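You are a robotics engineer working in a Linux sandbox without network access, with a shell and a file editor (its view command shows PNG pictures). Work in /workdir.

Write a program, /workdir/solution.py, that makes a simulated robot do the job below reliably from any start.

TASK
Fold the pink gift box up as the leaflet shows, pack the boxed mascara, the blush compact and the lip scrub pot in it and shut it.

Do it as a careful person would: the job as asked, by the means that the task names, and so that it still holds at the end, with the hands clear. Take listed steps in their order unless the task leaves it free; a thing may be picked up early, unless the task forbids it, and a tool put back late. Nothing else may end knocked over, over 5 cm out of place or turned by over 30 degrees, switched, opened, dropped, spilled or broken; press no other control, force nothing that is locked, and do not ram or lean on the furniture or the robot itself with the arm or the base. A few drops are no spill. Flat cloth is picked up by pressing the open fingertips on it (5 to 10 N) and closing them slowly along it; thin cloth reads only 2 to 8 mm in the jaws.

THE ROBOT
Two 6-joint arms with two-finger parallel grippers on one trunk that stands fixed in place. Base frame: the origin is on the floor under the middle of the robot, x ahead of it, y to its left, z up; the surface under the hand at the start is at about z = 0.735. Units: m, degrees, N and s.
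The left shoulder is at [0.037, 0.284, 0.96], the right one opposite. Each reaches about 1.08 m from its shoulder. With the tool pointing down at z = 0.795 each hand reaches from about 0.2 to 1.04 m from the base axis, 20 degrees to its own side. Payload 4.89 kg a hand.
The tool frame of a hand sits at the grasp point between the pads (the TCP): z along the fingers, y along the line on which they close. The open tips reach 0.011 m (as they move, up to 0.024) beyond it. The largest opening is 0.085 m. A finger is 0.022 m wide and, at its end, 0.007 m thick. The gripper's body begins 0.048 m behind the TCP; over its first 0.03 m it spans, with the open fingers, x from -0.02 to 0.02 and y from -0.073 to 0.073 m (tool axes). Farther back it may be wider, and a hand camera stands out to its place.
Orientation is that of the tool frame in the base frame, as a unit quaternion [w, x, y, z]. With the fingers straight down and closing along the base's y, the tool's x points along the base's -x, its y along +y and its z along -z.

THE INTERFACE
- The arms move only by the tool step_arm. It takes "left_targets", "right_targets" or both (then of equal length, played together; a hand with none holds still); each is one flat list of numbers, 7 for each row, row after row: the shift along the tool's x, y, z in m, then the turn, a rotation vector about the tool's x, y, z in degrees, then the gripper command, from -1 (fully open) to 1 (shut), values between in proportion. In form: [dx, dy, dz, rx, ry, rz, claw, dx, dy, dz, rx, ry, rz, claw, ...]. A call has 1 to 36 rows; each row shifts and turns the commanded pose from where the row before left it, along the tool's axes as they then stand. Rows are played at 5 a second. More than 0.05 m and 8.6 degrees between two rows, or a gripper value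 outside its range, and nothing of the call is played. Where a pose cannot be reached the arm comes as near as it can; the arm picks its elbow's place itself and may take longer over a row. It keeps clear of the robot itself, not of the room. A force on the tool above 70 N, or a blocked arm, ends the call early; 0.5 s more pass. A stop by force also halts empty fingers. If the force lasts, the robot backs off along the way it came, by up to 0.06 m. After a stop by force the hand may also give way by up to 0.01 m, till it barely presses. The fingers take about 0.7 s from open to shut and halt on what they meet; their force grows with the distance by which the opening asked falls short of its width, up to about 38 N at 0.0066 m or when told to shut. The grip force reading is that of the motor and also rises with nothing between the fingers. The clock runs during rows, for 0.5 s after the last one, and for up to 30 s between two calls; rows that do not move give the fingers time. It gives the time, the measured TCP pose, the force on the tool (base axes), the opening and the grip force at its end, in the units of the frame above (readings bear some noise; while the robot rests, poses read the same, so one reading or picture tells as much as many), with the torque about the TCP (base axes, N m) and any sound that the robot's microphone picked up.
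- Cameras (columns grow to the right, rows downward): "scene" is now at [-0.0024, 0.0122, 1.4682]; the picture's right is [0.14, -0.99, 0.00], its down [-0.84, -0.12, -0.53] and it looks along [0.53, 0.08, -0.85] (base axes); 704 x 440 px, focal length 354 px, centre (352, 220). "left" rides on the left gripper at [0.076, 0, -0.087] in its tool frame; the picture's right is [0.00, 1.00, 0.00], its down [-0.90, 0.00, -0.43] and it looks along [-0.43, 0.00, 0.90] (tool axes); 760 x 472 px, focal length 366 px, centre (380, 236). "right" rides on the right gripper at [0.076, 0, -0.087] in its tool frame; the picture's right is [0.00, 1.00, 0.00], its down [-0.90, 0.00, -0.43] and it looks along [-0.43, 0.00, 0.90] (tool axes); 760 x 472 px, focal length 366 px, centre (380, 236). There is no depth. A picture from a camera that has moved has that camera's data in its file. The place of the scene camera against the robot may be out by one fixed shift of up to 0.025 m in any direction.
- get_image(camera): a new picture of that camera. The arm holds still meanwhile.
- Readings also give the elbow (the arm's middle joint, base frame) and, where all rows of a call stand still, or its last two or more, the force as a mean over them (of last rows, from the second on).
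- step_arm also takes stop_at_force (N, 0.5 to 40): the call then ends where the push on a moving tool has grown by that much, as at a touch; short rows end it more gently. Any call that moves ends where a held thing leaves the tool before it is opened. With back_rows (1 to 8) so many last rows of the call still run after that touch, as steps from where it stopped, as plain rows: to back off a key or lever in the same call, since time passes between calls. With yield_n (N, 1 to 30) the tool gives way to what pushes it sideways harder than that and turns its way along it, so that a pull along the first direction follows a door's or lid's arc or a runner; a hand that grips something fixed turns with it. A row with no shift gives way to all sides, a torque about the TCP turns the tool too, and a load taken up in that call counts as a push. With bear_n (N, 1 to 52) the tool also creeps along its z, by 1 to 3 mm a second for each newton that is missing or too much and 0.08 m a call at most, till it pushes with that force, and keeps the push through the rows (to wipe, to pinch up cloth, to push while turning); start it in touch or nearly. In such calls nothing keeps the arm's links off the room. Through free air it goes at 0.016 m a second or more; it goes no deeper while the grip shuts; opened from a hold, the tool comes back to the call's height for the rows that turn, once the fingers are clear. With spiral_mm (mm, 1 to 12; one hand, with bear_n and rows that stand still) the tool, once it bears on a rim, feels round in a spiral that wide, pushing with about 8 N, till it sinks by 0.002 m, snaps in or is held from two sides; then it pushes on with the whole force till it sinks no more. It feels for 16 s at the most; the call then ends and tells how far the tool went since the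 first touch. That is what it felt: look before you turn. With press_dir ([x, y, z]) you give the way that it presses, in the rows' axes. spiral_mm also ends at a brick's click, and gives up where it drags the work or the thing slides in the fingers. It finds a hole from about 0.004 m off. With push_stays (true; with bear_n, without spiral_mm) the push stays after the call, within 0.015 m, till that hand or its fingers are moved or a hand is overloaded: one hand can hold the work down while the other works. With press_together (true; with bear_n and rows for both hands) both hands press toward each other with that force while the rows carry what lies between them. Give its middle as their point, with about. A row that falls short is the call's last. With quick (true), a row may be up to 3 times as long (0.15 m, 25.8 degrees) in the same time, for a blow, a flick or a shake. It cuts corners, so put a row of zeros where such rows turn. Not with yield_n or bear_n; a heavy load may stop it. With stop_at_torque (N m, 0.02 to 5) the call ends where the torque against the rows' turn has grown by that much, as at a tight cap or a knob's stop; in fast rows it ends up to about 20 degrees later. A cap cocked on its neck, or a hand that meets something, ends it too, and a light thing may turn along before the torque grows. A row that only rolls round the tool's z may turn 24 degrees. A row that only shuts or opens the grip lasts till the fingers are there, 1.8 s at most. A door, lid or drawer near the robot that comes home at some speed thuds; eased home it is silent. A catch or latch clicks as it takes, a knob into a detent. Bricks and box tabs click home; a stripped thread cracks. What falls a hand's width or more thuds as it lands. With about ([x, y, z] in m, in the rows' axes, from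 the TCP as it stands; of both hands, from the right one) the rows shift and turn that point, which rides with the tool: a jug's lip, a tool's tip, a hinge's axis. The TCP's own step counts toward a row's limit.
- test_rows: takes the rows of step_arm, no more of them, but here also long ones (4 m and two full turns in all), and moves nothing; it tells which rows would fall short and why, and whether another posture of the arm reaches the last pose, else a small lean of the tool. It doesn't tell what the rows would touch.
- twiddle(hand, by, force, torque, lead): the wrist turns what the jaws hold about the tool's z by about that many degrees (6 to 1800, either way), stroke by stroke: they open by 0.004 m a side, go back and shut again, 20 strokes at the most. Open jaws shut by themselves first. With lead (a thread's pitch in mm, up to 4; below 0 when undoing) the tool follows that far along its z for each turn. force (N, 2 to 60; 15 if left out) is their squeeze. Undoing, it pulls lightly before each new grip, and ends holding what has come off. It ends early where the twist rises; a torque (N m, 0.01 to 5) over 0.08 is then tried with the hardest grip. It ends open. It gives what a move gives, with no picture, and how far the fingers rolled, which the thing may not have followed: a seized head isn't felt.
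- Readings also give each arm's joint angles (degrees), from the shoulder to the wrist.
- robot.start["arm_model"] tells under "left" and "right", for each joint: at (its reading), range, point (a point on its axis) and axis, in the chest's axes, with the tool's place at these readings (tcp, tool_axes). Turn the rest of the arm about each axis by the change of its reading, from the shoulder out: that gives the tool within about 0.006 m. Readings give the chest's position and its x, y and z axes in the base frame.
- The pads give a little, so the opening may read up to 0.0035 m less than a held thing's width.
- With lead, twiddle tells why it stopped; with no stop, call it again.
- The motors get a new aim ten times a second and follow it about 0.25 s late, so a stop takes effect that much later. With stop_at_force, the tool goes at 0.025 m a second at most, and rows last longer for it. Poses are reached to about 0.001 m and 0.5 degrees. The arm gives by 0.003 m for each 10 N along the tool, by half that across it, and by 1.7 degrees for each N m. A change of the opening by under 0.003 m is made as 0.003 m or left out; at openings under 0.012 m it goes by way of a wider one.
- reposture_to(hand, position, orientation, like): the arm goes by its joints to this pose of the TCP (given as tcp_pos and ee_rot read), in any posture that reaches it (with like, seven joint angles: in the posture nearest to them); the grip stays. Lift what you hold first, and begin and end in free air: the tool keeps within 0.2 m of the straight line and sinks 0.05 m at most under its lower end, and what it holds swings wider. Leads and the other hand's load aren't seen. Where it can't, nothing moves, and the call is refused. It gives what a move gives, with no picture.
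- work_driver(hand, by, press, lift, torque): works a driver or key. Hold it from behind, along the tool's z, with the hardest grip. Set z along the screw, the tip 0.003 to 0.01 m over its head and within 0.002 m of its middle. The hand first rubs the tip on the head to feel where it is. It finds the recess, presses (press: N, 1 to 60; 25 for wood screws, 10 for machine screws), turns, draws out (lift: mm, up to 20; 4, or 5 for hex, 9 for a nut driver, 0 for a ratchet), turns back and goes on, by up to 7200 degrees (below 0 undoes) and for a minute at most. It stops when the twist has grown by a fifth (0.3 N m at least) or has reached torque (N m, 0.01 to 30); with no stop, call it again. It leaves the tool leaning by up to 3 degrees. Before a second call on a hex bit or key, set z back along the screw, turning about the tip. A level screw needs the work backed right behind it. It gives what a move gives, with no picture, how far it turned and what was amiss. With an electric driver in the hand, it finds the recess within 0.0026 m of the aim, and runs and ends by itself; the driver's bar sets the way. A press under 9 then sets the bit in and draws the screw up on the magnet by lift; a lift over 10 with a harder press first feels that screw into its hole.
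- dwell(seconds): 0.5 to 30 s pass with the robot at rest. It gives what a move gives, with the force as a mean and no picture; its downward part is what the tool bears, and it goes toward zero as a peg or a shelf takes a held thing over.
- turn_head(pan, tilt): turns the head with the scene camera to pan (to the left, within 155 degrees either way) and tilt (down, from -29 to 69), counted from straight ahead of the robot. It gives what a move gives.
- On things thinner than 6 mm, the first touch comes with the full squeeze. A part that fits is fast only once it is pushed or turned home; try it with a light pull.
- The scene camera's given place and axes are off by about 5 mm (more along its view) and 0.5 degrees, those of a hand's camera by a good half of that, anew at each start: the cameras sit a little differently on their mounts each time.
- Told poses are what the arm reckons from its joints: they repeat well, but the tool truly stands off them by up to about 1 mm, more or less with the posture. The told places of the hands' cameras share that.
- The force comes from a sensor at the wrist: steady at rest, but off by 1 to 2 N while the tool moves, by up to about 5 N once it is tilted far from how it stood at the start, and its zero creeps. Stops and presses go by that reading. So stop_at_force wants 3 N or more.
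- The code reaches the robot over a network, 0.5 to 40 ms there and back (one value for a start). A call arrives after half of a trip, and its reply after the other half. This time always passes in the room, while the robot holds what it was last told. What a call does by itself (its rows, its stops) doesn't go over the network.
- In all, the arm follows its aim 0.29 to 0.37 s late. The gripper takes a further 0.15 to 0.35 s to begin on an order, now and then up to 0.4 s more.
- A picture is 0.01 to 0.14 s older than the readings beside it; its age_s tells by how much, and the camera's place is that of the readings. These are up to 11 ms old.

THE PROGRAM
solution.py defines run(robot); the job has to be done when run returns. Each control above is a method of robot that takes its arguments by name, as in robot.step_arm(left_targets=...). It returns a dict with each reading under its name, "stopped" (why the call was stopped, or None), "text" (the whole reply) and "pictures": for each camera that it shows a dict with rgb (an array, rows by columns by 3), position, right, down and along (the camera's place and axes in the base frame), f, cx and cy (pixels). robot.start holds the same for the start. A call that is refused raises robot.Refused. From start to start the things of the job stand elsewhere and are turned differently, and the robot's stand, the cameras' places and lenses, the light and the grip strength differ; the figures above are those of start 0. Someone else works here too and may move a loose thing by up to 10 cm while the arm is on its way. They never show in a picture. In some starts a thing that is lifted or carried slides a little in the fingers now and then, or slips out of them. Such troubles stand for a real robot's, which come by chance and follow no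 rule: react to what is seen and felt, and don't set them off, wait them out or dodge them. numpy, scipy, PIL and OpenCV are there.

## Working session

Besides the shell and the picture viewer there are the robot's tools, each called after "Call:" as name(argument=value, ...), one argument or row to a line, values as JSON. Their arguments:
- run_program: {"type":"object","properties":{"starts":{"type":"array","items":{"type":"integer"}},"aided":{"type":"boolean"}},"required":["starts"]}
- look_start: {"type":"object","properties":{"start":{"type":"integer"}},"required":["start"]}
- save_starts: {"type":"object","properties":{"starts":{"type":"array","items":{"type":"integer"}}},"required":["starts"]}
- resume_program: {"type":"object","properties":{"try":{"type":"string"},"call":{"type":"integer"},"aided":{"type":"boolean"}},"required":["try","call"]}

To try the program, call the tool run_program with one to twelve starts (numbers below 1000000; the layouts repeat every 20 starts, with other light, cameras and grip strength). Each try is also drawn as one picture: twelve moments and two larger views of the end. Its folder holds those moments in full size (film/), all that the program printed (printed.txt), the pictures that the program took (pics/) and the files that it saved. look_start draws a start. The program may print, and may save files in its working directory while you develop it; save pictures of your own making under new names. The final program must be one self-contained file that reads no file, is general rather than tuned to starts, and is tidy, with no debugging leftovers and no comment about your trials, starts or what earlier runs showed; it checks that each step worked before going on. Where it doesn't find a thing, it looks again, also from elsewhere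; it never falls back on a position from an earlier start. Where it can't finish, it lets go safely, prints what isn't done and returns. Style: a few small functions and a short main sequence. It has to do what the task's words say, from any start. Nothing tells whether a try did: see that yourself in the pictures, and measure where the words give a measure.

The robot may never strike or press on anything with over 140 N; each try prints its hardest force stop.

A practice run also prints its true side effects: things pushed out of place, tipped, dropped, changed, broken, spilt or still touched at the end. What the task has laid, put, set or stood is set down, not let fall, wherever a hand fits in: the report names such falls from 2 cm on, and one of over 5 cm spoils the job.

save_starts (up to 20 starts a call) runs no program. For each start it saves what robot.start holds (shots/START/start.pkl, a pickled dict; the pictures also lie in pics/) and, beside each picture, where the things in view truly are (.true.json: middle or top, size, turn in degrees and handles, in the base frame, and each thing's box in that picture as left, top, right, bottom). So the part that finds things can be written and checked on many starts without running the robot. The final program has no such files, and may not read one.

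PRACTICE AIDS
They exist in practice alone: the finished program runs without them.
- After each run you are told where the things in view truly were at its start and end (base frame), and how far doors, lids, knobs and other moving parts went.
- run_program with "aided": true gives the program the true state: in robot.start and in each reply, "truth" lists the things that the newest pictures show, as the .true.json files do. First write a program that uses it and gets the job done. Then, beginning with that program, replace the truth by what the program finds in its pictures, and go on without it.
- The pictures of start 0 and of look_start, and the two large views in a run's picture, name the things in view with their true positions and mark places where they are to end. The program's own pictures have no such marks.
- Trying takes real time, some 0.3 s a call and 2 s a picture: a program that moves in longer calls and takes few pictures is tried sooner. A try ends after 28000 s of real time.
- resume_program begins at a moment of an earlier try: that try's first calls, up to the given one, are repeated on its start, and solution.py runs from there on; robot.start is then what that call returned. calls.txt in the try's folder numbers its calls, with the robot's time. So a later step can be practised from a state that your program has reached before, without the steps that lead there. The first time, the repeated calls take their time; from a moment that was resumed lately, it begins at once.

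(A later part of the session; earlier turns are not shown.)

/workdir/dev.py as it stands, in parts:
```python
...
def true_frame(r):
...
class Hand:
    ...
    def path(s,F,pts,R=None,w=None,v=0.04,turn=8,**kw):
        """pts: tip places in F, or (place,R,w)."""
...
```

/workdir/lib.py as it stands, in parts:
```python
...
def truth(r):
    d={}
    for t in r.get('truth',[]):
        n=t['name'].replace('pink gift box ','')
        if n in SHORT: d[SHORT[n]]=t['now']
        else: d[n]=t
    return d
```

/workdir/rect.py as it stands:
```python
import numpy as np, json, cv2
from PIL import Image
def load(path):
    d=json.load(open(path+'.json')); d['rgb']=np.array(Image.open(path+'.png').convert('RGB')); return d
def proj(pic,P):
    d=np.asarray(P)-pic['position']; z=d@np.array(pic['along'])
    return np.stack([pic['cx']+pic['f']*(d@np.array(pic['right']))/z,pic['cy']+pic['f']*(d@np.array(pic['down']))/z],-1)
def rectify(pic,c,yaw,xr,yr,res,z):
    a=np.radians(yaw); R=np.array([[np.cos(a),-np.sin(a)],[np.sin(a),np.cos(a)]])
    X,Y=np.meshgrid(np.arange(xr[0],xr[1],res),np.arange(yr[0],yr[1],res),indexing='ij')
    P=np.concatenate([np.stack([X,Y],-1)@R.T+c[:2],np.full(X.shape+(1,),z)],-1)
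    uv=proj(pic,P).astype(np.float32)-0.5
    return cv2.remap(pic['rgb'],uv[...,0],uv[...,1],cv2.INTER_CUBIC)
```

Call:
run_program(
  starts=[3,9,15,17],
  aided=true,
)

```text
start 3: the program ran to its end; ended at 47 s after 33 calls; force stops 1, the hardest at 70 N; side effects: none; picture: runs/044_start3/film.png
truly, at the start (base frame, m): pink gift box middle [0.416, -0.017, 0.736], turned 12.0 degrees; boxed mascara middle [0.295, -0.309, 0.749], turned 89.0 degrees; pink gift box inside top [0.416, -0.015, 0.738], turned 12.0 degrees; blush compact middle [0.37, -0.329, 0.748], turned 72.0 degrees; lip scrub pot middle [0.446, -0.312, 0.749], turned 93.0 degrees; gift box leaflet middle [0.676, 0.106, 0.868], turned -76.0 degrees; pink gift box right side middle [0.523, 0.007, 0.736], turned to -0.0 degrees (shut 90.0, open 0.0); pink gift box right back ear middle [0.503, 0.095, 0.736], turned to 0.0 degrees (shut 90.0, open 0.0); pink gift box right front ear middle [0.542, -0.084, 0.736], turned to -0.0 degrees (shut 90.0, open 0.0); pink gift box right lid wing middle [0.473, 0.18, 0.736], turned to 0.0 degrees (shut 90.0, open 0.0); pink gift box back wall middle [0.397, 0.072, 0.736], turned to -0.0 degrees (shut 90.0, open 0.0); pink gift box front wall middle [0.436, -0.106, 0.736], turned to -0.0 degrees (shut 90.0, open 0.0); pink gift box wall top middle [0.442, -0.133, 0.736], turned to -0.0 degrees (shut 90.0, open 0.0); folded shorts middle [0.394, -0.795, 0.759], turned -89.0 degrees; pink gift box inner wall middle [0.448, -0.16, 0.736], turned to 0.0 degrees (shut 90.0, open 0.0); folded shorts middle [0.387, -0.798, 0.743], turned -91.0 degrees
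truly, at the end (base frame, m): pink gift box middle [0.416, -0.017, 0.736], turned 12.0 degrees; boxed mascara middle [0.295, -0.309, 0.749], turned 89.0 degrees; pink gift box inside top [0.416, -0.015, 0.738], turned 12.0 degrees; blush compact middle [0.37, -0.329, 0.748], turned 72.0 degrees; lip scrub pot middle [0.446, -0.312, 0.749], turned 93.0 degrees; spares tray middle [0.373, -0.318, 0.743], turned 84.0 degrees; pink gift box inner wall middle [0.448, -0.16, 0.736], turned to 0.0 degrees (shut 90.0, open 0.0); pink gift box wall top middle [0.442, -0.133, 0.736], turned to -0.0 degrees (shut 90.0, open 0.0); pink gift box left front ear middle [0.33, -0.13, 0.736], turned to -0.0 degrees (shut 90.0, open 0.0); pink gift box front wall middle [0.436, -0.106, 0.736], turned to -0.0 degrees (shut 90.0, open 0.0); pink gift box right front ear middle [0.542, -0.084, 0.736], turned to -0.0 degrees (shut 90.0, open 0.0); pink gift box left side middle [0.31, -0.04, 0.736], turned to -0.0 degrees (shut 90.0, open 0.0); pink gift box right side middle [0.523, 0.007, 0.736], turned to -0.0 degrees (shut 90.0, open 0.0); pink gift box left back ear middle [0.291, 0.048, 0.736], turned to 0.0 degrees (shut 90.0, open 0.0); pink gift box back wall middle [0.397, 0.072, 0.736], turned to -0.0 degrees (shut 90.0, open 0.0)
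truly, parts that move: pink gift box right side turns from 90 (shut) to 0 (open) degrees: -0 at the start, -0 to -0 on the way, -0 at the end; pink gift box right back ear turns from 90 (shut) to 0 (open) degrees: 0 at the start, 0 to 0 on the way, 0 at the end; pink gift box right front ear turns from 90 (shut) to 0 (open) degrees: -0 at the start, -0 to -0 on the way, -0 at the end; pink gift box right lid wing turns from 90 (shut) to 0 (open) degrees: 0 at the start, 0 to 0 on the way, 0 at the end; pink gift box back wall turns from 90 (shut) to 0 (open) degrees: -0 at the start, -0 to -0 on the way, -0 at the end; pink gift box front wall turns from 90 (shut) to 0 (open) degrees: -0 at the start, -0 to -0 on the way, -0 at the end; pink gift box wall top turns from 90 (shut) to 0 (open) degrees: -0 at the start, -0 to -0 on the way, -0 at the end; pink gift box inner wall turns from 90 (shut) to 0 (open) degrees: 0 at the start, 0 to 0 on the way, 0 at the end
  ! left stopped in row 4 (left hand): the force on the tool passed its limit at 70 N (the readings are from after the stop); the commanded pose is now the measured one
  > left ['the left wrist leant on something, up to 21 N']
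  > right ['the left wrist leant on something, up to 5 N']
  ! left stopped in row 3 (left hand): the arm was blocked; the commanded pose is now the measured one
  > left ['the left wrist leant on something, up to 43 N', 'hardest press of base, trunk or arm so far: 42 N']
  > right ['the left wrist leant on something, up to 14 N', 'hardest press of base, trunk or arm so far: 42 N']
  > right ['the left wrist leant on something, up to 7 N', 'hardest press of base, trunk or arm so far: 42 N']
  > left ['the left wrist leant on something, up to 8 N', 'hardest press of base, trunk or arm so far: 42 N']
  > left ['hardest press of base, trunk or arm so far: 42 N']
  > left ['hardest press of base, trunk or arm so far: 42 N']
  > left ['hardest press of base, trunk or arm so far: 42 N']
  > left ['hardest press of base, trunk or arm so far: 42 N']
  > left ['hardest press of base, trunk or arm so far: 42 N']
  > right ['hardest press of base, trunk or arm so far: 42 N']
  > right ['hardest press of base, trunk or arm so far: 42 N']
  > right ['hardest press of base, trunk or arm so far: 42 N']
  > right ['hardest press of base, trunk or arm so far: 42 N']
  > right ['hardest press of base, trunk or arm so far: 42 N']
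  > right ['hardest press of base, trunk or arm so far: 42 N']
  > right ['hardest press of base, trunk or arm so far: 42 N']
  > right ['hardest press of base, trunk or arm so far: 42 N']

start 9: the program ran to its end; ended at 48 s after 33 calls; force stops 0; side effects: none; picture: runs/044_start9/film.png
truly, at the start (base frame, m): pink gift box middle [0.463, 0.259, 0.736], turned 151.0 degrees; boxed mascara middle [0.401, -0.282, 0.749], turned 169.0 degrees; pink gift box inside top [0.462, 0.258, 0.738], turned 151.0 degrees; blush compact middle [0.433, -0.212, 0.748], turned 152.0 degrees; lip scrub pot middle [0.428, -0.134, 0.749], turned 173.0 degrees; pink gift box left side middle [0.557, 0.206, 0.736], turned to -0.0 degrees (shut 90.0, open 0.0); pink gift box left back ear middle [0.512, 0.127, 0.736], turned to 0.0 degrees (shut 90.0, open 0.0); gift box leaflet middle [0.726, 0.099, 0.868], turned -91.0 degrees; pink gift box back wall middle [0.418, 0.18, 0.736], turned to -0.0 degrees (shut 90.0, open 0.0); pink gift box left front ear middle [0.603, 0.286, 0.736], turned to -0.0 degrees (shut 90.0, open 0.0); spares tray middle [0.422, -0.207, 0.743], turned 164.0 degrees; pink gift box left lid wing middle [0.459, 0.054, 0.736], turned to 0.0 degrees (shut 90.0, open 0.0); pink gift box front wall middle [0.507, 0.339, 0.736], turned to -0.0 degrees (shut 90.0, open 0.0); pink gift box lid middle [0.375, 0.105, 0.736], turned to -0.0 degrees (shut 90.0, open 0.0); pink gift box wall top middle [0.521, 0.363, 0.736], turned to -0.0 degrees (shut 90.0, open 0.0); pink gift box inner wall middle [0.535, 0.387, 0.736], turned to -0.0 degrees (shut 90.0, open 0.0)
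truly, at the end (base frame, m): pink gift box middle [0.463, 0.259, 0.736], turned 151.0 degrees; boxed mascara middle [0.401, -0.282, 0.749], turned 169.0 degrees; pink gift box inside top [0.462, 0.258, 0.738], turned 151.0 degrees; blush compact middle [0.433, -0.212, 0.748], turned 152.0 degrees; lip scrub pot middle [0.428, -0.134, 0.749], turned 173.0 degrees; spares tray middle [0.422, -0.207, 0.743], turned 164.0 degrees; pink gift box left lid wing middle [0.459, 0.054, 0.736], turned to 0.0 degrees (shut 90.0, open 0.0); pink gift box lid flap middle [0.335, 0.034, 0.736], turned to 0.0 degrees (shut 90.0, open 0.0); pink gift box lid middle [0.375, 0.105, 0.736], turned to -0.0 degrees (shut 90.0, open 0.0); pink gift box right front ear middle [0.414, 0.393, 0.736], turned to -0.0 degrees (shut 90.0, open 0.0); pink gift box left back ear middle [0.512, 0.127, 0.736], turned to 0.0 degrees (shut 90.0, open 0.0); pink gift box inner wall middle [0.535, 0.387, 0.736], turned to -0.0 degrees (shut 90.0, open 0.0); pink gift box wall top middle [0.521, 0.363, 0.736], turned to -0.0 degrees (shut 90.0, open 0.0); pink gift box front wall middle [0.507, 0.339, 0.736], turned to -0.0 degrees (shut 90.0, open 0.0); pink gift box right side middle [0.368, 0.313, 0.736], turned to -0.0 degrees (shut 90.0, open 0.0); gift box leaflet middle [0.726, 0.099, 0.868], turned -91.0 degrees
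truly, parts that move: pink gift box left side turns from 90 (shut) to 0 (open) degrees: -0 at the start, -0 to -0 on the way, -0 at the end; pink gift box left back ear turns from 90 (shut) to 0 (open) degrees: 0 at the start, 0 to 0 on the way, 0 at the end; pink gift box back wall turns from 90 (shut) to 0 (open) degrees: -0 at the start, -0 to -0 on the way, -0 at the end; pink gift box left front ear turns from 90 (shut) to 0 (open) degrees: -0 at the start, -0 to -0 on the way, -0 at the end; pink gift box left lid wing turns from 90 (shut) to 0 (open) degrees: 0 at the start, 0 to 0 on the way, 0 at the end; pink gift box front wall turns from 90 (shut) to 0 (open) degrees: -0 at the start, -0 to -0 on the way, -0 at the end; pink gift box lid turns from 90 (shut) to 0 (open) degrees: -0 at the start, -0 to -0 on the way, -0 at the end; pink gift box wall top turns from 90 (shut) to 0 (open) degrees: -0 at the start, -0 to -0 on the way, -0 at the end

start 15: the program ran to its end; ended at 46 s after 33 calls; force stops 0; side effects: none; picture: runs/044_start15/film.png
truly, at the start (base frame, m): pink gift box middle [0.507, 0.179, 0.736], turned 33.0 degrees; boxed mascara middle [0.532, -0.254, 0.749], turned -175.0 degrees; pink gift box inside top [0.506, 0.18, 0.738], turned 33.0 degrees; blush compact middle [0.543, -0.178, 0.748], turned 168.0 degrees; lip scrub pot middle [0.517, -0.104, 0.749], turned -171.0 degrees; spares tray middle [0.531, -0.176, 0.743], turned -180.0 degrees; pink gift box front wall middle [0.557, 0.102, 0.736], turned to -0.0 degrees (shut 90.0, open 0.0); pink gift box right side middle [0.598, 0.238, 0.736], turned to -0.0 degrees (shut 90.0, open 0.0); pink gift box back wall middle [0.457, 0.255, 0.736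], turned to -0.0 degrees (shut 90.0, open 0.0); pink gift box wall top middle [0.572, 0.079, 0.736], turned to -0.0 degrees (shut 90.0, open 0.0); pink gift box right front ear middle [0.648, 0.161, 0.736], turned to -0.0 degrees (shut 90.0, open 0.0); pink gift box left side middle [0.416, 0.119, 0.736], turned to -0.0 degrees (shut 90.0, open 0.0); pink gift box right back ear middle [0.548, 0.314, 0.736], turned to 0.0 degrees (shut 90.0, open 0.0); pink gift box inner wall middle [0.587, 0.056, 0.736], turned to 0.0 degrees (shut 90.0, open 0.0); pink gift box left front ear middle [0.467, 0.042, 0.736], turned to -0.0 degrees (shut 90.0, open 0.0); pink gift box left back ear middle [0.366, 0.195, 0.736], turned to 0.0 degrees (shut 90.0, open 0.0)
truly, at the end (base frame, m): pink gift box middle [0.507, 0.179, 0.736], turned 33.0 degrees; boxed mascara middle [0.532, -0.254, 0.749], turned -175.0 degrees; pink gift box inside top [0.506, 0.18, 0.738], turned 33.0 degrees; blush compact middle [0.543, -0.178, 0.748], turned 168.0 degrees; lip scrub pot middle [0.517, -0.104, 0.749], turned -171.0 degrees; spares tray middle [0.531, -0.176, 0.743], turned -180.0 degrees; pink gift box inner wall middle [0.587, 0.056, 0.736], turned to 0.0 degrees (shut 90.0, open 0.0); pink gift box left front ear middle [0.467, 0.042, 0.736], turned to -0.0 degrees (shut 90.0, open 0.0); pink gift box wall top middle [0.572, 0.079, 0.736], turned to -0.0 degrees (shut 90.0, open 0.0); pink gift box front wall middle [0.557, 0.102, 0.736], turned to -0.0 degrees (shut 90.0, open 0.0); pink gift box left side middle [0.416, 0.119, 0.736], turned to -0.0 degrees (shut 90.0, open 0.0); pink gift box lid flap middle [0.365, 0.395, 0.736], turned to 0.0 degrees (shut 90.0, open 0.0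); pink gift box right lid wing middle [0.49, 0.383, 0.736], turned to 0.0 degrees (shut 90.0, open 0.0); pink gift box right front ear middle [0.648, 0.161, 0.736], turned to -0.0 degrees (shut 90.0, open 0.0); gift box leaflet middle [0.816, 0.1, 0.868], turned -109.0 degrees; pink gift box lid middle [0.41, 0.327, 0.736], turned to -0.0 degrees (shut 90.0, open 0.0)
truly, parts that move: pink gift box front wall turns from 90 (shut) to 0 (open) degrees: -0 at the start, -0 to -0 on the way, -0 at the end; pink gift box right side turns from 90 (shut) to 0 (open) degrees: -0 at the start, -0 to -0 on the way, -0 at the end; pink gift box back wall turns from 90 (shut) to 0 (open) degrees: -0 at the start, -0 to -0 on the way, -0 at the end; pink gift box wall top turns from 90 (shut) to 0 (open) degrees: -0 at the start, -0 to -0 on the way, -0 at the end; pink gift box right front ear turns from 90 (shut) to 0 (open) degrees: -0 at the start, -0 to -0 on the way, -0 at the end; pink gift box left side turns from 90 (shut) to 0 (open) degrees: -0 at the start, -0 to -0 on the way, -0 at the end; pink gift box right back ear turns from 90 (shut) to 0 (open) degrees: 0 at the start, 0 to 0 on the way, 0 at the end; pink gift box inner wall turns from 90 (shut) to 0 (open) degrees: 0 at the start, 0 to 0 on the way, 0 at the end

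start 17: the program ran to its end; ended at 47 s after 33 calls; force stops 0; side effects: none; picture: runs/044_start17/film.png
truly, at the start (base frame, m): pink gift box middle [0.41, 0.139, 0.736], turned 17.0 degrees; boxed mascara middle [0.464, -0.153, 0.749], turned -97.0 degrees; pink gift box inside top [0.409, 0.141, 0.738], turned 17.0 degrees; blush compact middle [0.392, -0.126, 0.748], turned -114.0 degrees; lip scrub pot middle [0.314, -0.136, 0.749], turned -93.0 degrees; gift box leaflet middle [0.693, 0.144, 0.868], turned -74.0 degrees; pink gift box right back ear middle [0.488, 0.257, 0.736], turned to 0.0 degrees (shut 90.0, open 0.0); pink gift box right side middle [0.514, 0.17, 0.736], turned to -0.0 degrees (shut 90.0, open 0.0); pink gift box right lid wing middle [0.452, 0.34, 0.736], turned to 0.0 degrees (shut 90.0, open 0.0); pink gift box right front ear middle [0.54, 0.082, 0.736], turned to -0.0 degrees (shut 90.0, open 0.0); spares tray middle [0.387, -0.137, 0.743], turned -102.0 degrees; pink gift box back wall middle [0.384, 0.227, 0.736], turned to -0.0 degrees (shut 90.0, open 0.0); pink gift box inner wall middle [0.452, -0.001, 0.736], turned to 0.0 degrees (shut 90.0, open 0.0); pink gift box lid middle [0.359, 0.309, 0.736], turned to -0.0 degrees (shut 90.0, open 0.0); pink gift box wall top middle [0.444, 0.025, 0.736], turned to -0.0 degrees (shut 90.0, open 0.0); pink gift box front wall middle [0.436, 0.052, 0.736], turned to -0.0 degrees (shut 90.0, open 0.0)
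truly, at the end (base frame, m): pink gift box middle [0.41, 0.139, 0.736], turned 17.0 degrees; boxed mascara middle [0.464, -0.153, 0.749], turned -97.0 degrees; pink gift box inside top [0.409, 0.141, 0.738], turned 17.0 degrees; blush compact middle [0.392, -0.126, 0.748], turned -114.0 degrees; lip scrub pot middle [0.314, -0.136, 0.749], turned -93.0 degrees; spares tray middle [0.387, -0.137, 0.743], turned -102.0 degrees; pink gift box inner wall middle [0.452, -0.001, 0.736], turned to 0.0 degrees (shut 90.0, open 0.0); pink gift box wall top middle [0.444, 0.025, 0.736], turned to -0.0 degrees (shut 90.0, open 0.0); pink gift box left front ear middle [0.332, 0.02, 0.736], turned to -0.0 degrees (shut 90.0, open 0.0); pink gift box front wall middle [0.436, 0.052, 0.736], turned to -0.0 degrees (shut 90.0, open 0.0); pink gift box right front ear middle [0.54, 0.082, 0.736], turned to -0.0 degrees (shut 90.0, open 0.0); pink gift box left side middle [0.306, 0.108, 0.736], turned to -0.0 degrees (shut 90.0, open 0.0); pink gift box right side middle [0.514, 0.17, 0.736], turned to -0.0 degrees (shut 90.0, open 0.0); pink gift box lid flap middle [0.336, 0.387, 0.736], turned to 0.0 degrees (shut 90.0, open 0.0); pink gift box left back ear middle [0.28, 0.195, 0.736], turned to 0.0 degrees (shut 90.0, open 0.0); pink gift box back wall middle [0.384, 0.227, 0.736], turned to -0.0 degrees (shut 90.0, open 0.0)
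truly, parts that move: pink gift box right back ear turns from 90 (shut) to 0 (open) degrees: 0 at the start, 0 to 0 on the way, 0 at the end; pink gift box right side turns from 90 (shut) to 0 (open) degrees: -0 at the start, -0 to -0 on the way, -0 at the end; pink gift box right lid wing turns from 90 (shut) to 0 (open) degrees: 0 at the start, 0 to 0 on the way, 0 at the end; pink gift box right front ear turns from 90 (shut) to 0 (open) degrees: -0 at the start, -0 to -0 on the way, -0 at the end; pink gift box back wall turns from 90 (shut) to 0 (open) degrees: -0 at the start, -0 to -0 on the way, -0 at the end; pink gift box inner wall turns from 90 (shut) to 0 (open) degrees: 0 at the start, 0 to 0 on the way, 0 at the end; pink gift box lid turns from 90 (shut) to 0 (open) degrees: -0 at the start, -0 to -0 on the way, -0 at the end; pink gift box wall top turns from 90 (shut) to 0 (open) degrees: -0 at the start, -0 to -0 on the way, -0 at the end
```

View /workdir/runs/044_start3/film.png

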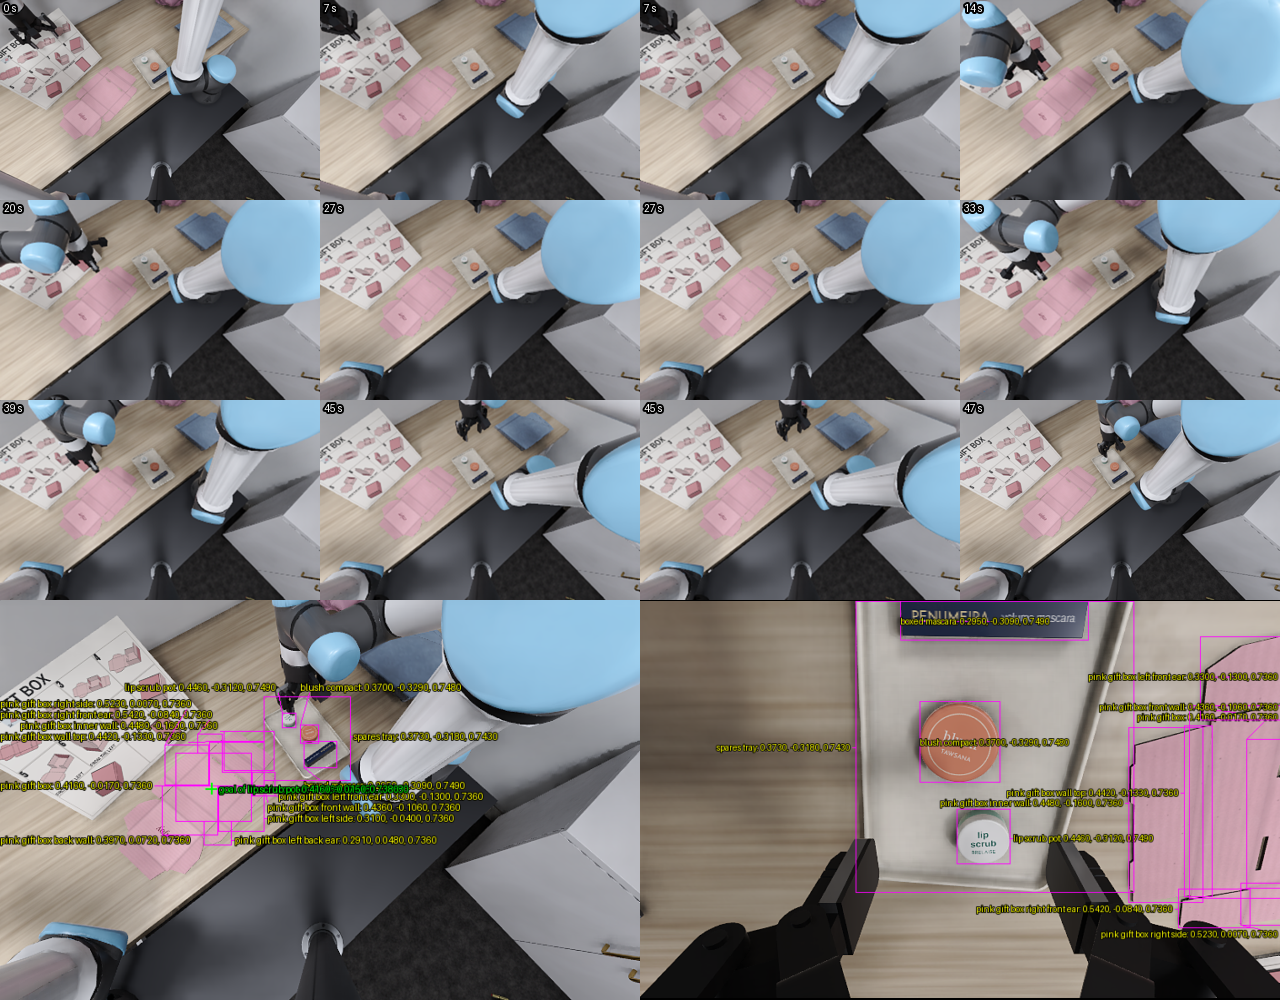

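```bash
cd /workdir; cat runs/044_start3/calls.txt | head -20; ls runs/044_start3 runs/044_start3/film
```

```text
1 1.3 s step_arm
2 3.4 s step_arm
3 4.3 s step_arm
4 7.0 s step_arm
5 7.0 s get_image
6 7.1 s get_image
7 8.9 s step_arm
8 11.0 s step_arm
9 11.0 s get_image
10 14.1 s step_arm
11 14.2 s get_image
12 17.2 s step_arm
13 17.2 s get_image
14 20.3 s step_arm
15 20.4 s get_image
16 23.4 s step_arm
17 23.4 s get_image
18 26.8 s step_arm
19 29.5 s step_arm
20 29.5 s get_image
runs/044_start3:
calls.txt
film
film.png
pics
printed.txt
solution.py
views.pkl

runs/044_start3/film:
00_0s.png
01_7s.png
02_7s.png
03_14s.png
04_20s.png
05_27s.png
06_27s.png
07_33s.png
08_39s.png
09_45s.png
10_45s.png
11_47s.png
```

```bash
cd /workdir; cat > solution.py <<'E'
import sys; sys.path.insert(0,'/workdir')
from ops import *
def run(robot):
    for pan,tilt in ((0,5),(0,-25),(60,10),(-60,10)):
        robot.turn_head(pan=pan,tilt=tilt); robot.get_image(camera='scene')
E
```

```text
(no output)
```

Call:
run_program(
  starts=[3],
  aided=true,
)

```text
start 3: the program ran to its end; ended at 8 s after 8 calls; force stops 0; side effects: none; picture: runs/045_start3/film.png
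truly, at the start (base frame, m): pink gift box middle [0.416, -0.017, 0.736], turned 12.0 degrees; boxed mascara middle [0.295, -0.309, 0.749], turned 89.0 degrees; pink gift box inside top [0.416, -0.015, 0.738], turned 12.0 degrees; blush compact middle [0.37, -0.329, 0.748], turned 72.0 degrees; lip scrub pot middle [0.446, -0.312, 0.749], turned 93.0 degrees; gift box leaflet middle [0.676, 0.106, 0.868], turned -76.0 degrees; pink gift box right side middle [0.523, 0.007, 0.736], turned to -0.0 degrees (shut 90.0, open 0.0); pink gift box right back ear middle [0.503, 0.095, 0.736], turned to 0.0 degrees (shut 90.0, open 0.0); pink gift box right front ear middle [0.542, -0.084, 0.736], turned to -0.0 degrees (shut 90.0, open 0.0); pink gift box right lid wing middle [0.473, 0.18, 0.736], turned to 0.0 degrees (shut 90.0, open 0.0); pink gift box back wall middle [0.397, 0.072, 0.736], turned to -0.0 degrees (shut 90.0, open 0.0); pink gift box front wall middle [0.436, -0.106, 0.736], turned to -0.0 degrees (shut 90.0, open 0.0); pink gift box wall top middle [0.442, -0.133, 0.736], turned to -0.0 degrees (shut 90.0, open 0.0); folded shorts middle [0.394, -0.795, 0.759], turned -89.0 degrees; pink gift box inner wall middle [0.448, -0.16, 0.736], turned to 0.0 degrees (shut 90.0, open 0.0); folded shorts middle [0.387, -0.798, 0.743], turned -91.0 degrees
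truly, at the end (base frame, m): lip scrub pot middle [0.446, -0.312, 0.749], turned 93.0 degrees; gift box leaflet middle [0.676, 0.106, 0.868], turned -76.0 degrees; pink gift box right side middle [0.523, 0.007, 0.736], turned to -0.0 degrees (shut 90.0, open 0.0); pink gift box right back ear middle [0.503, 0.095, 0.736], turned to 0.0 degrees (shut 90.0, open 0.0); pink gift box right front ear middle [0.542, -0.084, 0.736], turned to -0.0 degrees (shut 90.0, open 0.0); pink gift box front wall middle [0.436, -0.106, 0.736], turned to -0.0 degrees (shut 90.0, open 0.0); folded shorts middle [0.394, -0.795, 0.759], turned -89.0 degrees; pink gift box inner wall middle [0.448, -0.16, 0.736], turned to 0.0 degrees (shut 90.0, open 0.0); folded shorts middle [0.387, -0.798, 0.743], turned -91.0 degrees; pink pyjama shorts middle [0.772, -0.809, 0.768], its own corners (two of the hem, then the upper outer ends) [[0.727, -0.798, 0.736], [0.735, -0.928, 0.736], [0.84, -0.927, 0.741], [0.865, -0.779, 0.737]], the middle of its top edge [0.792, -0.884, 0.736], 18% lying open; spares tray middle [0.373, -0.318, 0.743], turned 84.0 degrees
truly, parts that move: pink gift box right side turns from 90 (shut) to 0 (open) degrees: -0 at the start, -0 to -0 on the way, -0 at the end; pink gift box right back ear turns from 90 (shut) to 0 (open) degrees: 0 at the start, 0 to 0 on the way, 0 at the end; pink gift box right front ear turns from 90 (shut) to 0 (open) degrees: -0 at the start, -0 to -0 on the way, -0 at the end; pink gift box right lid wing turns from 90 (shut) to 0 (open) degrees: 0 at the start, 0 to 0 on the way, 0 at the end; pink gift box back wall turns from 90 (shut) to 0 (open) degrees: -0 at the start, -0 to -0 on the way, -0 at the end; pink gift box front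 wall turns from 90 (shut) to 0 (open) degrees: -0 at the start, -0 to -0 on the way, -0 at the end; pink gift box wall top turns from 90 (shut) to 0 (open) degrees: -0 at the start, -0 to -0 on the way, -0 at the end; pink gift box inner wall turns from 90 (shut) to 0 (open) degrees: 0 at the start, 0 to 0 on the way, 0 at the end
```

```bash
cd /workdir; cat > mos.py <<'E'
import sys,glob
from PIL import Image
def mos(fs,out='v/m.png',cols=2,scale=1.0):
    ims=[Image.open(f).convert('RGB') if isinstance(f,str) else Image.fromarray(f) for f in fs]
    ims=[i.resize((int(i.width*scale),int(i.height*scale)),Image.LANCZOS) for i in ims]
    w=max(i.width for i in ims);h=max(i.height for i in ims)
    im=Image.new('RGB',(w*cols,h*((len(ims)+cols-1)//cols)))
    for k,i in enumerate(ims): im.paste(i,((k%cols)*w,(k//cols)*h))
    im.save('/workdir/'+out)
if __name__=='__main__':
    mos(sys.argv[3:],cols=int(sys.argv[1]),scale=float(sys.argv[2]))
E
python mos.py 2 1 $(ls runs/045_start3/pics/*scene.png | tail -4)
```

```text
(no output)
```

View /workdir/v/m.png

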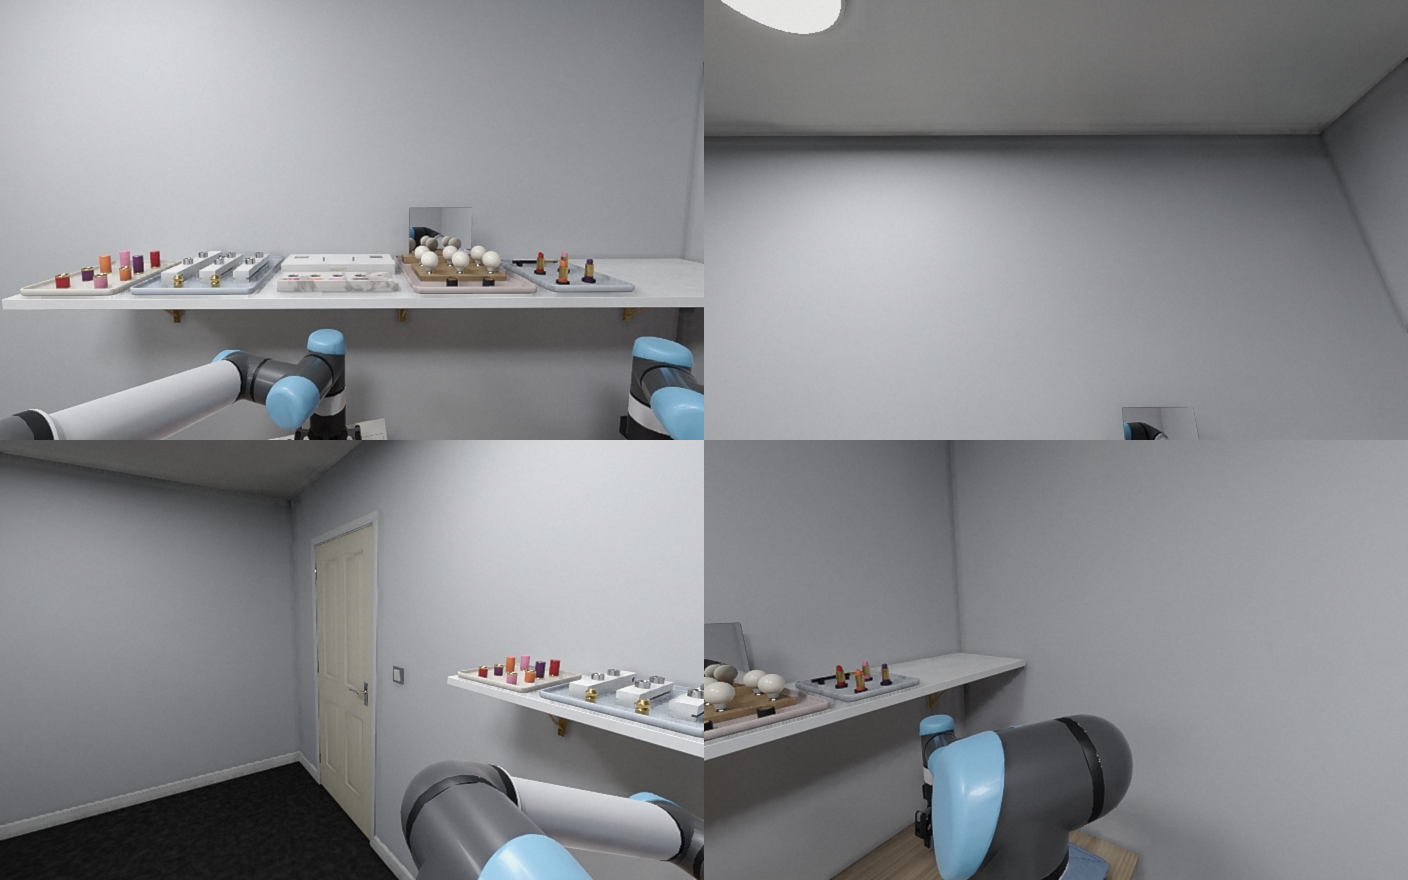

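```bash
cd /workdir; cat > t.py <<'E'
from rect import *
import glob
def ray(p,u,v): return np.array(p['along'])+(u-p['cx'])/p['f']*np.array(p['right'])+(v-p['cy'])/p['f']*np.array(p['down'])
fs=sorted(glob.glob('runs/045_start3/pics/*scene.png')); print(fs)
p=load(fs[-1][:-4]); c=np.array(p['position']); print(c)
d=ray(p,1137-704,851-440); w=c+d*(0.735-c[2])/d[2]; print('table corner',w)
p=load(fs[-4][:-4]); c=np.array(p['position']); print(c)
for X in (0.85,0.88,0.9,0.93):
    d=ray(p,660,259); q=c+d*(X-c[0])/d[0]; d=ray(p,660,296); e=c+d*(q[2]-c[2])/d[2]; d=ray(p,660,307); f=c+d*(e[0]-c[0])/d[0]; print(X,q,e,f)
E
python t.py; python - <<'E'
import sys; sys.path.insert(0,'/workdir')
import pickle,numpy as np
from mos import mos
V=pickle.load(open('/workdir/runs/044_start17/views.pkl','rb'))
mos([v['pic']['rgb'] for v in V[:2]+V[7:]],cols=3,scale=0.66)
E
```

```text
['runs/045_start3/pics/000_scene.png', 'runs/045_start3/pics/002_scene.png', 'runs/045_start3/pics/004_scene.png', 'runs/045_start3/pics/006_scene.png', 'runs/045_start3/pics/008_scene.png']
[-0.0253 -0.1048  1.559 ]
table corner [ 0.2043544  -1.05071213  0.735     ]
[3.4300e-02 1.0000e-04 1.5695e+00]
0.85 [ 0.85       -0.81467457  1.39401024] [ 0.55299628 -0.52353517  1.39401024] [ 0.55299628 -0.52520123  1.37475027]
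0.88 [ 0.88       -0.84464054  1.38755604] [ 0.57207301 -0.54279355  1.38755604] [ 0.57207301 -0.54452088  1.36758772]
0.9 [ 0.9        -0.86461784  1.38325324] [ 0.58479083 -0.55563246  1.38325324] [ 0.58479083 -0.55740065  1.36281268]
0.93 [ 0.93       -0.89458381  1.37679903] [ 0.60386756 -0.57489083  1.37679903] [ 0.60386756 -0.57672029  1.35565013]
```

View /workdir/v/m.png

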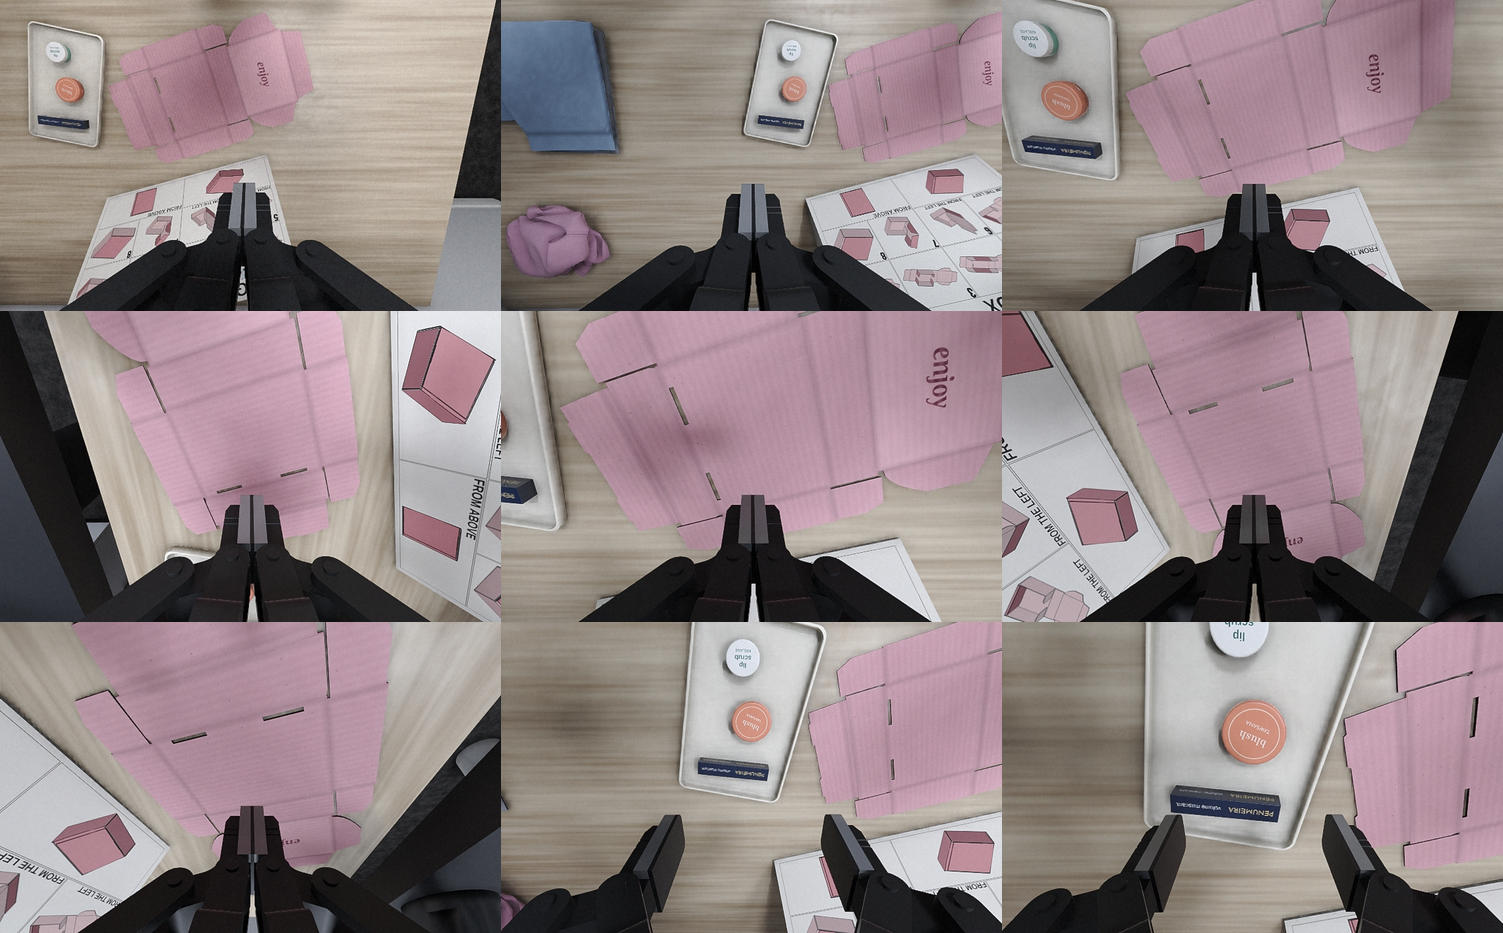

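```bash
cd /workdir
cat > t.py <<'E'
import pickle,numpy as np,cv2
from mos import mos
from rect import load
import glob
ims=[]
def feats(rgb):
    L=np.log(cv2.GaussianBlur(rgb.astype(np.float32),(0,0),0.8)+3)
    return L[...,0]-L[...,1],L[...,2]-L[...,1],L[...,1]
def show(rgb,ref=None):
    r,b,g=feats(rgb)
    if ref is None:
        ok=g>np.log(60)
        H,xe,ye=np.histogram2d(r[ok],b[ok],bins=60,range=[[-.6,.6],[-.6,.6]]); H=cv2.GaussianBlur(H,(0,0),1.0); i,j=np.unravel_index(H.argmax(),H.shape); ref=(xe[i]+.01,ye[j]+.01); print(np.round(ref,2),np.median(rgb[ok],0))
    s=(r-ref[0])+(b-ref[1]); t=(b-ref[1])-(r-ref[0])
    ims.extend([rgb,np.uint8(np.clip(s*255,0,255))[...,None].repeat(3,2),np.uint8(np.clip(t*300+100,0,255))[...,None].repeat(3,2)])
    return ref
for s in (3,9,15,17):
    V=pickle.load(open(f'runs/044_start{s}/views.pkl','rb')); show(V[1]['pic']['rgb'])
p=load('runs/028_start19/pics/163_right'); show(p['rgb'],(0.07,-0.17))
mos(ims,cols=3,scale=0.62)
E
python t.py
```

```text
[ 0.05 -0.09] [160. 148. 144.]
[ 0.11 -0.11] [152. 132. 127.]
[ 0.03 -0.03] [131. 122. 124.]
[ 0.05 -0.07] [154. 140. 138.]
```

View /workdir/v/m.png

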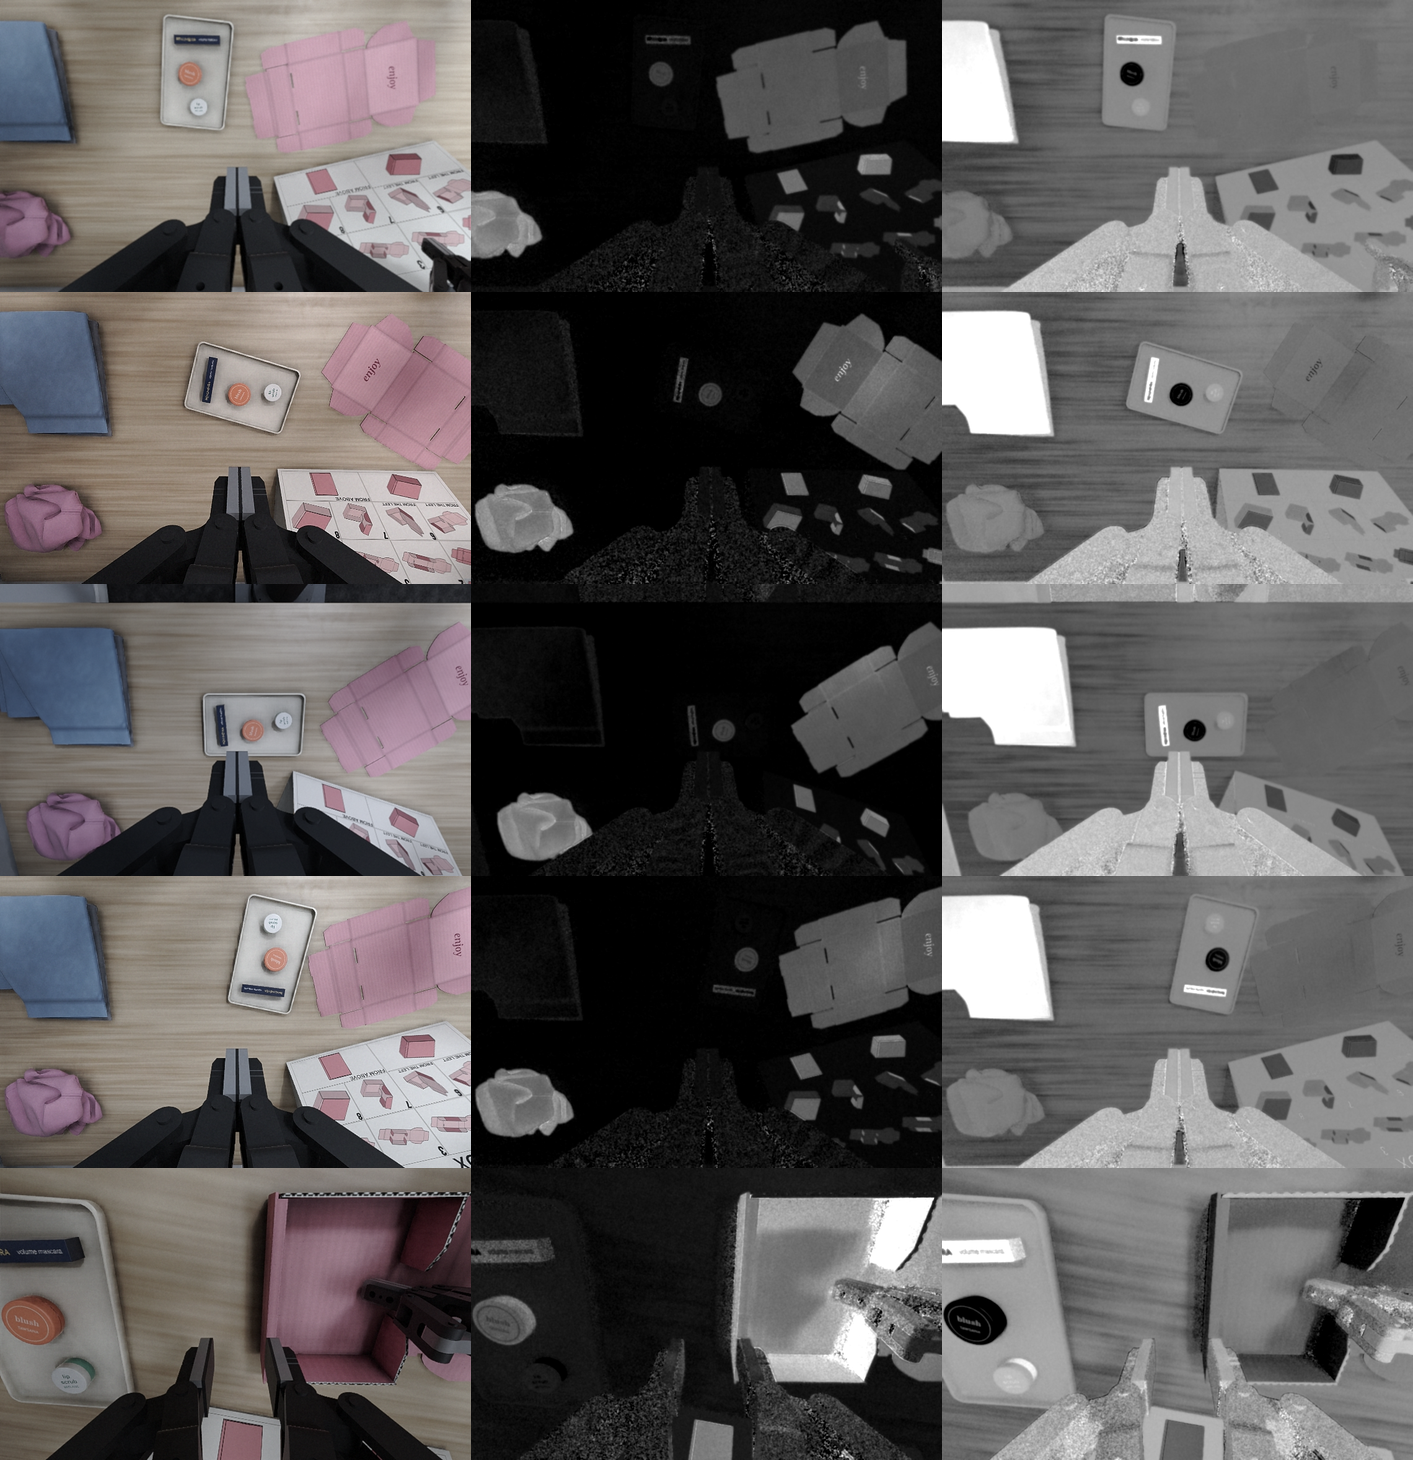

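```bash
mkdir -p /workdir/src; cd /workdir; cat > src/a_geometry.py <<'E'
"""Fold the pink gift box, pack the three cosmetics in it and shut it.

Units are metres, degrees and newtons. In the box's frame x runs to its right side, y to its lid
and z up from the table.
"""
from collections import namedtuple

import cv2
import numpy as np
from scipy.ndimage import map_coordinates
from scipy.optimize import least_squares
from scipy.spatial.transform import Rotation

TABLE = 0.735
CARD = 0.003
X, Y, Z = np.eye(3)


class Trouble(Exception):
    """A step did not go as it should."""


# ---------------------------------------------------------------- geometry

def vec(*values):
    return np.array(values, float)


def cos_sin(angle):
    return np.cos(np.radians(angle)), np.sin(np.radians(angle))


def swing(start, toward, angle):
    """The unit vector that lies by angle from start toward a second, perpendicular one."""
    c, s = cos_sin(angle)
    return c * start + s * toward


def rotation(axis, angle):
    return Rotation.from_rotvec(np.radians(angle) * axis).as_matrix()


def wrap(angle, period=360):
    return (angle + period / 2) % period - period / 2


class Frame:
    """A place and heading on the table."""

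    def __init__(self, x=0.0, y=0.0, yaw=0.0):
        self.put(x, y, yaw)

    def put(self, x, y, yaw):
        self.pose, self.origin, self.axes = vec(x, y, wrap(yaw)), vec(x, y, TABLE), rotation(Z, yaw)

    def world(self, points):
        return np.asarray(points, float) @ self.axes.T + self.origin

    def local(self, points):
        return (np.asarray(points, float) - self.origin) @ self.axes


ROOM = Frame()


# ---------------------------------------------------------------- the blank

Panel = namedtuple("Panel", "parent hinge out length outline")


def panel(parent, hinge, out, outline):
    """A panel of the flat blank: a point on its crease, the way to its free edge and its corners."""
    hinge, outline = vec(*hinge, 0), np.pad(outline, ((0, 0), (0, 1)))
    return Panel(parent, hinge, out, np.max((outline - hinge) @ out), outline)


def band(half_width, y0, y1, end_half_width=None):
    end = end_half_width or half_width
    return [(-half_width, y0), (half_width, y0), (end, y1), (-end, y1)]


def flank(name, s):
    """The side, ears and lid wing at one end of the box."""
    def ear(end):
        y0, y1 = np.sign(end) * vec(0.0633, abs(end) - 0.02)
        return panel(f"{name} side", (s * 0.109, y0), np.sign(end) * Y,
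                     vec((0.0865, y0), (0.1325, y0), (0.1325, y1), (0.1225, end), (0.0865, end)) * (s, 1))
    side = vec((0.084, -0.0633), (0.1335, -0.0633), (0.1335, 0.0633), (0.084, 0.0633))
    wing = vec((0.0793, 0.121), (0.095, 0.127), (0.11, 0.143), (0.1205, 0.166), (0.1205, 0.218), (0.0793, 0.232))
    return {f"{name} side": panel("base", (s * 0.084, 0), s * X, side * (s, 1)),
            f"{name} front ear": ear(-0.1235),
            f"{name} back ear": ear(0.119),
            f"{name} wing": panel("lid", (s * 0.0793, 0.19), s * X, wing * (s, 1))}


PANELS = {
    "base": panel(None, (0, 0), Y, band(0.084, -0.0666, 0.0666)),
    "front wall": panel("base", (0, -0.0666), -Y, band(0.0855, -0.0666, -0.1156)),
    "wall top": panel("front wall", (0, -0.1156), -Y, band(0.0855, -0.1156, -0.1225)),
    "inner wall": panel("wall top", (0, -0.1225), -Y, band(0.080, -0.1225, -0.171)),
    "back wall": panel("base", (0, 0.0666), Y, band(0.0855, 0.0666, 0.1155)),
    "lid": panel("back wall", (0, 0.1155), Y, band(0.0793, 0.1155, 0.239)),
    "flap": panel("lid", (0, 0.239), Y, band(0.076, 0.239, 0.279, 0.065)),
    **flank("left", -1),
    **flank("right", 1),
}


def place_panels(angles):
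    """Each panel's turn and shift from the flat blank's middle plane into the box's frame."""
    placed = {None: (np.eye(3), Z * CARD / 2)}
    for name, part in PANELS.items():
        axes, shift = placed[part.parent]
        folded = axes @ rotation(np.cross(part.out, Z), angles[name])
        placed[name] = folded, shift + (axes - folded) @ part.hinge
    return placed


class Box(Frame):
    """What is known of the box: its place and the angle of each crease."""

    def __init__(self, x=0.0, y=0.0, yaw=0.0, angles=None):
        super().__init__(x, y, yaw)
        self.angles = dict(angles or dict.fromkeys(PANELS, 0.0))

    def faces(self, eye):
        """The corners of the face that each panel turns to the eye."""
        placed, faces = place_panels(self.angles), {}
        for name, part in PANELS.items():
            axes, shift = placed[name]
            lift = np.sign((self.local(eye) - shift) @ axes[:, 2]) * CARD / 2
            faces[name] = self.world((part.outline + Z * lift) @ axes.T + shift)
        return faces
E
cat > t.py <<'E'
import pickle,numpy as np,cv2,sys
exec(open('src/a_geometry.py').read())
from rect import *
from dev import true_frame
from mos import mos
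V=pickle.load(open('runs/044_start17/views.pkl','rb'))
v=V[2]; F=true_frame(dict(truth=v['truth'])); print(F.o,F.yaw)
res=0.00032; xr=(-0.15,0.15); yr=(-0.19,0.29)
im=rectify(v['pic'],F.o,F.yaw,xr,yr,res,0.738).copy()
for p in PANELS.values():
    q=np.stack([(p.outline[:,1]-yr[0])/res,(p.outline[:,0]-xr[0])/res],1)
    cv2.polylines(im,[np.int32(q*16)],True,(0,90,255),1,cv2.LINE_AA,4)
mos([im],cols=1)
E
python t.py
```

```text
[0.4099 0.1393 0.735 ] 16.6699704617091
```

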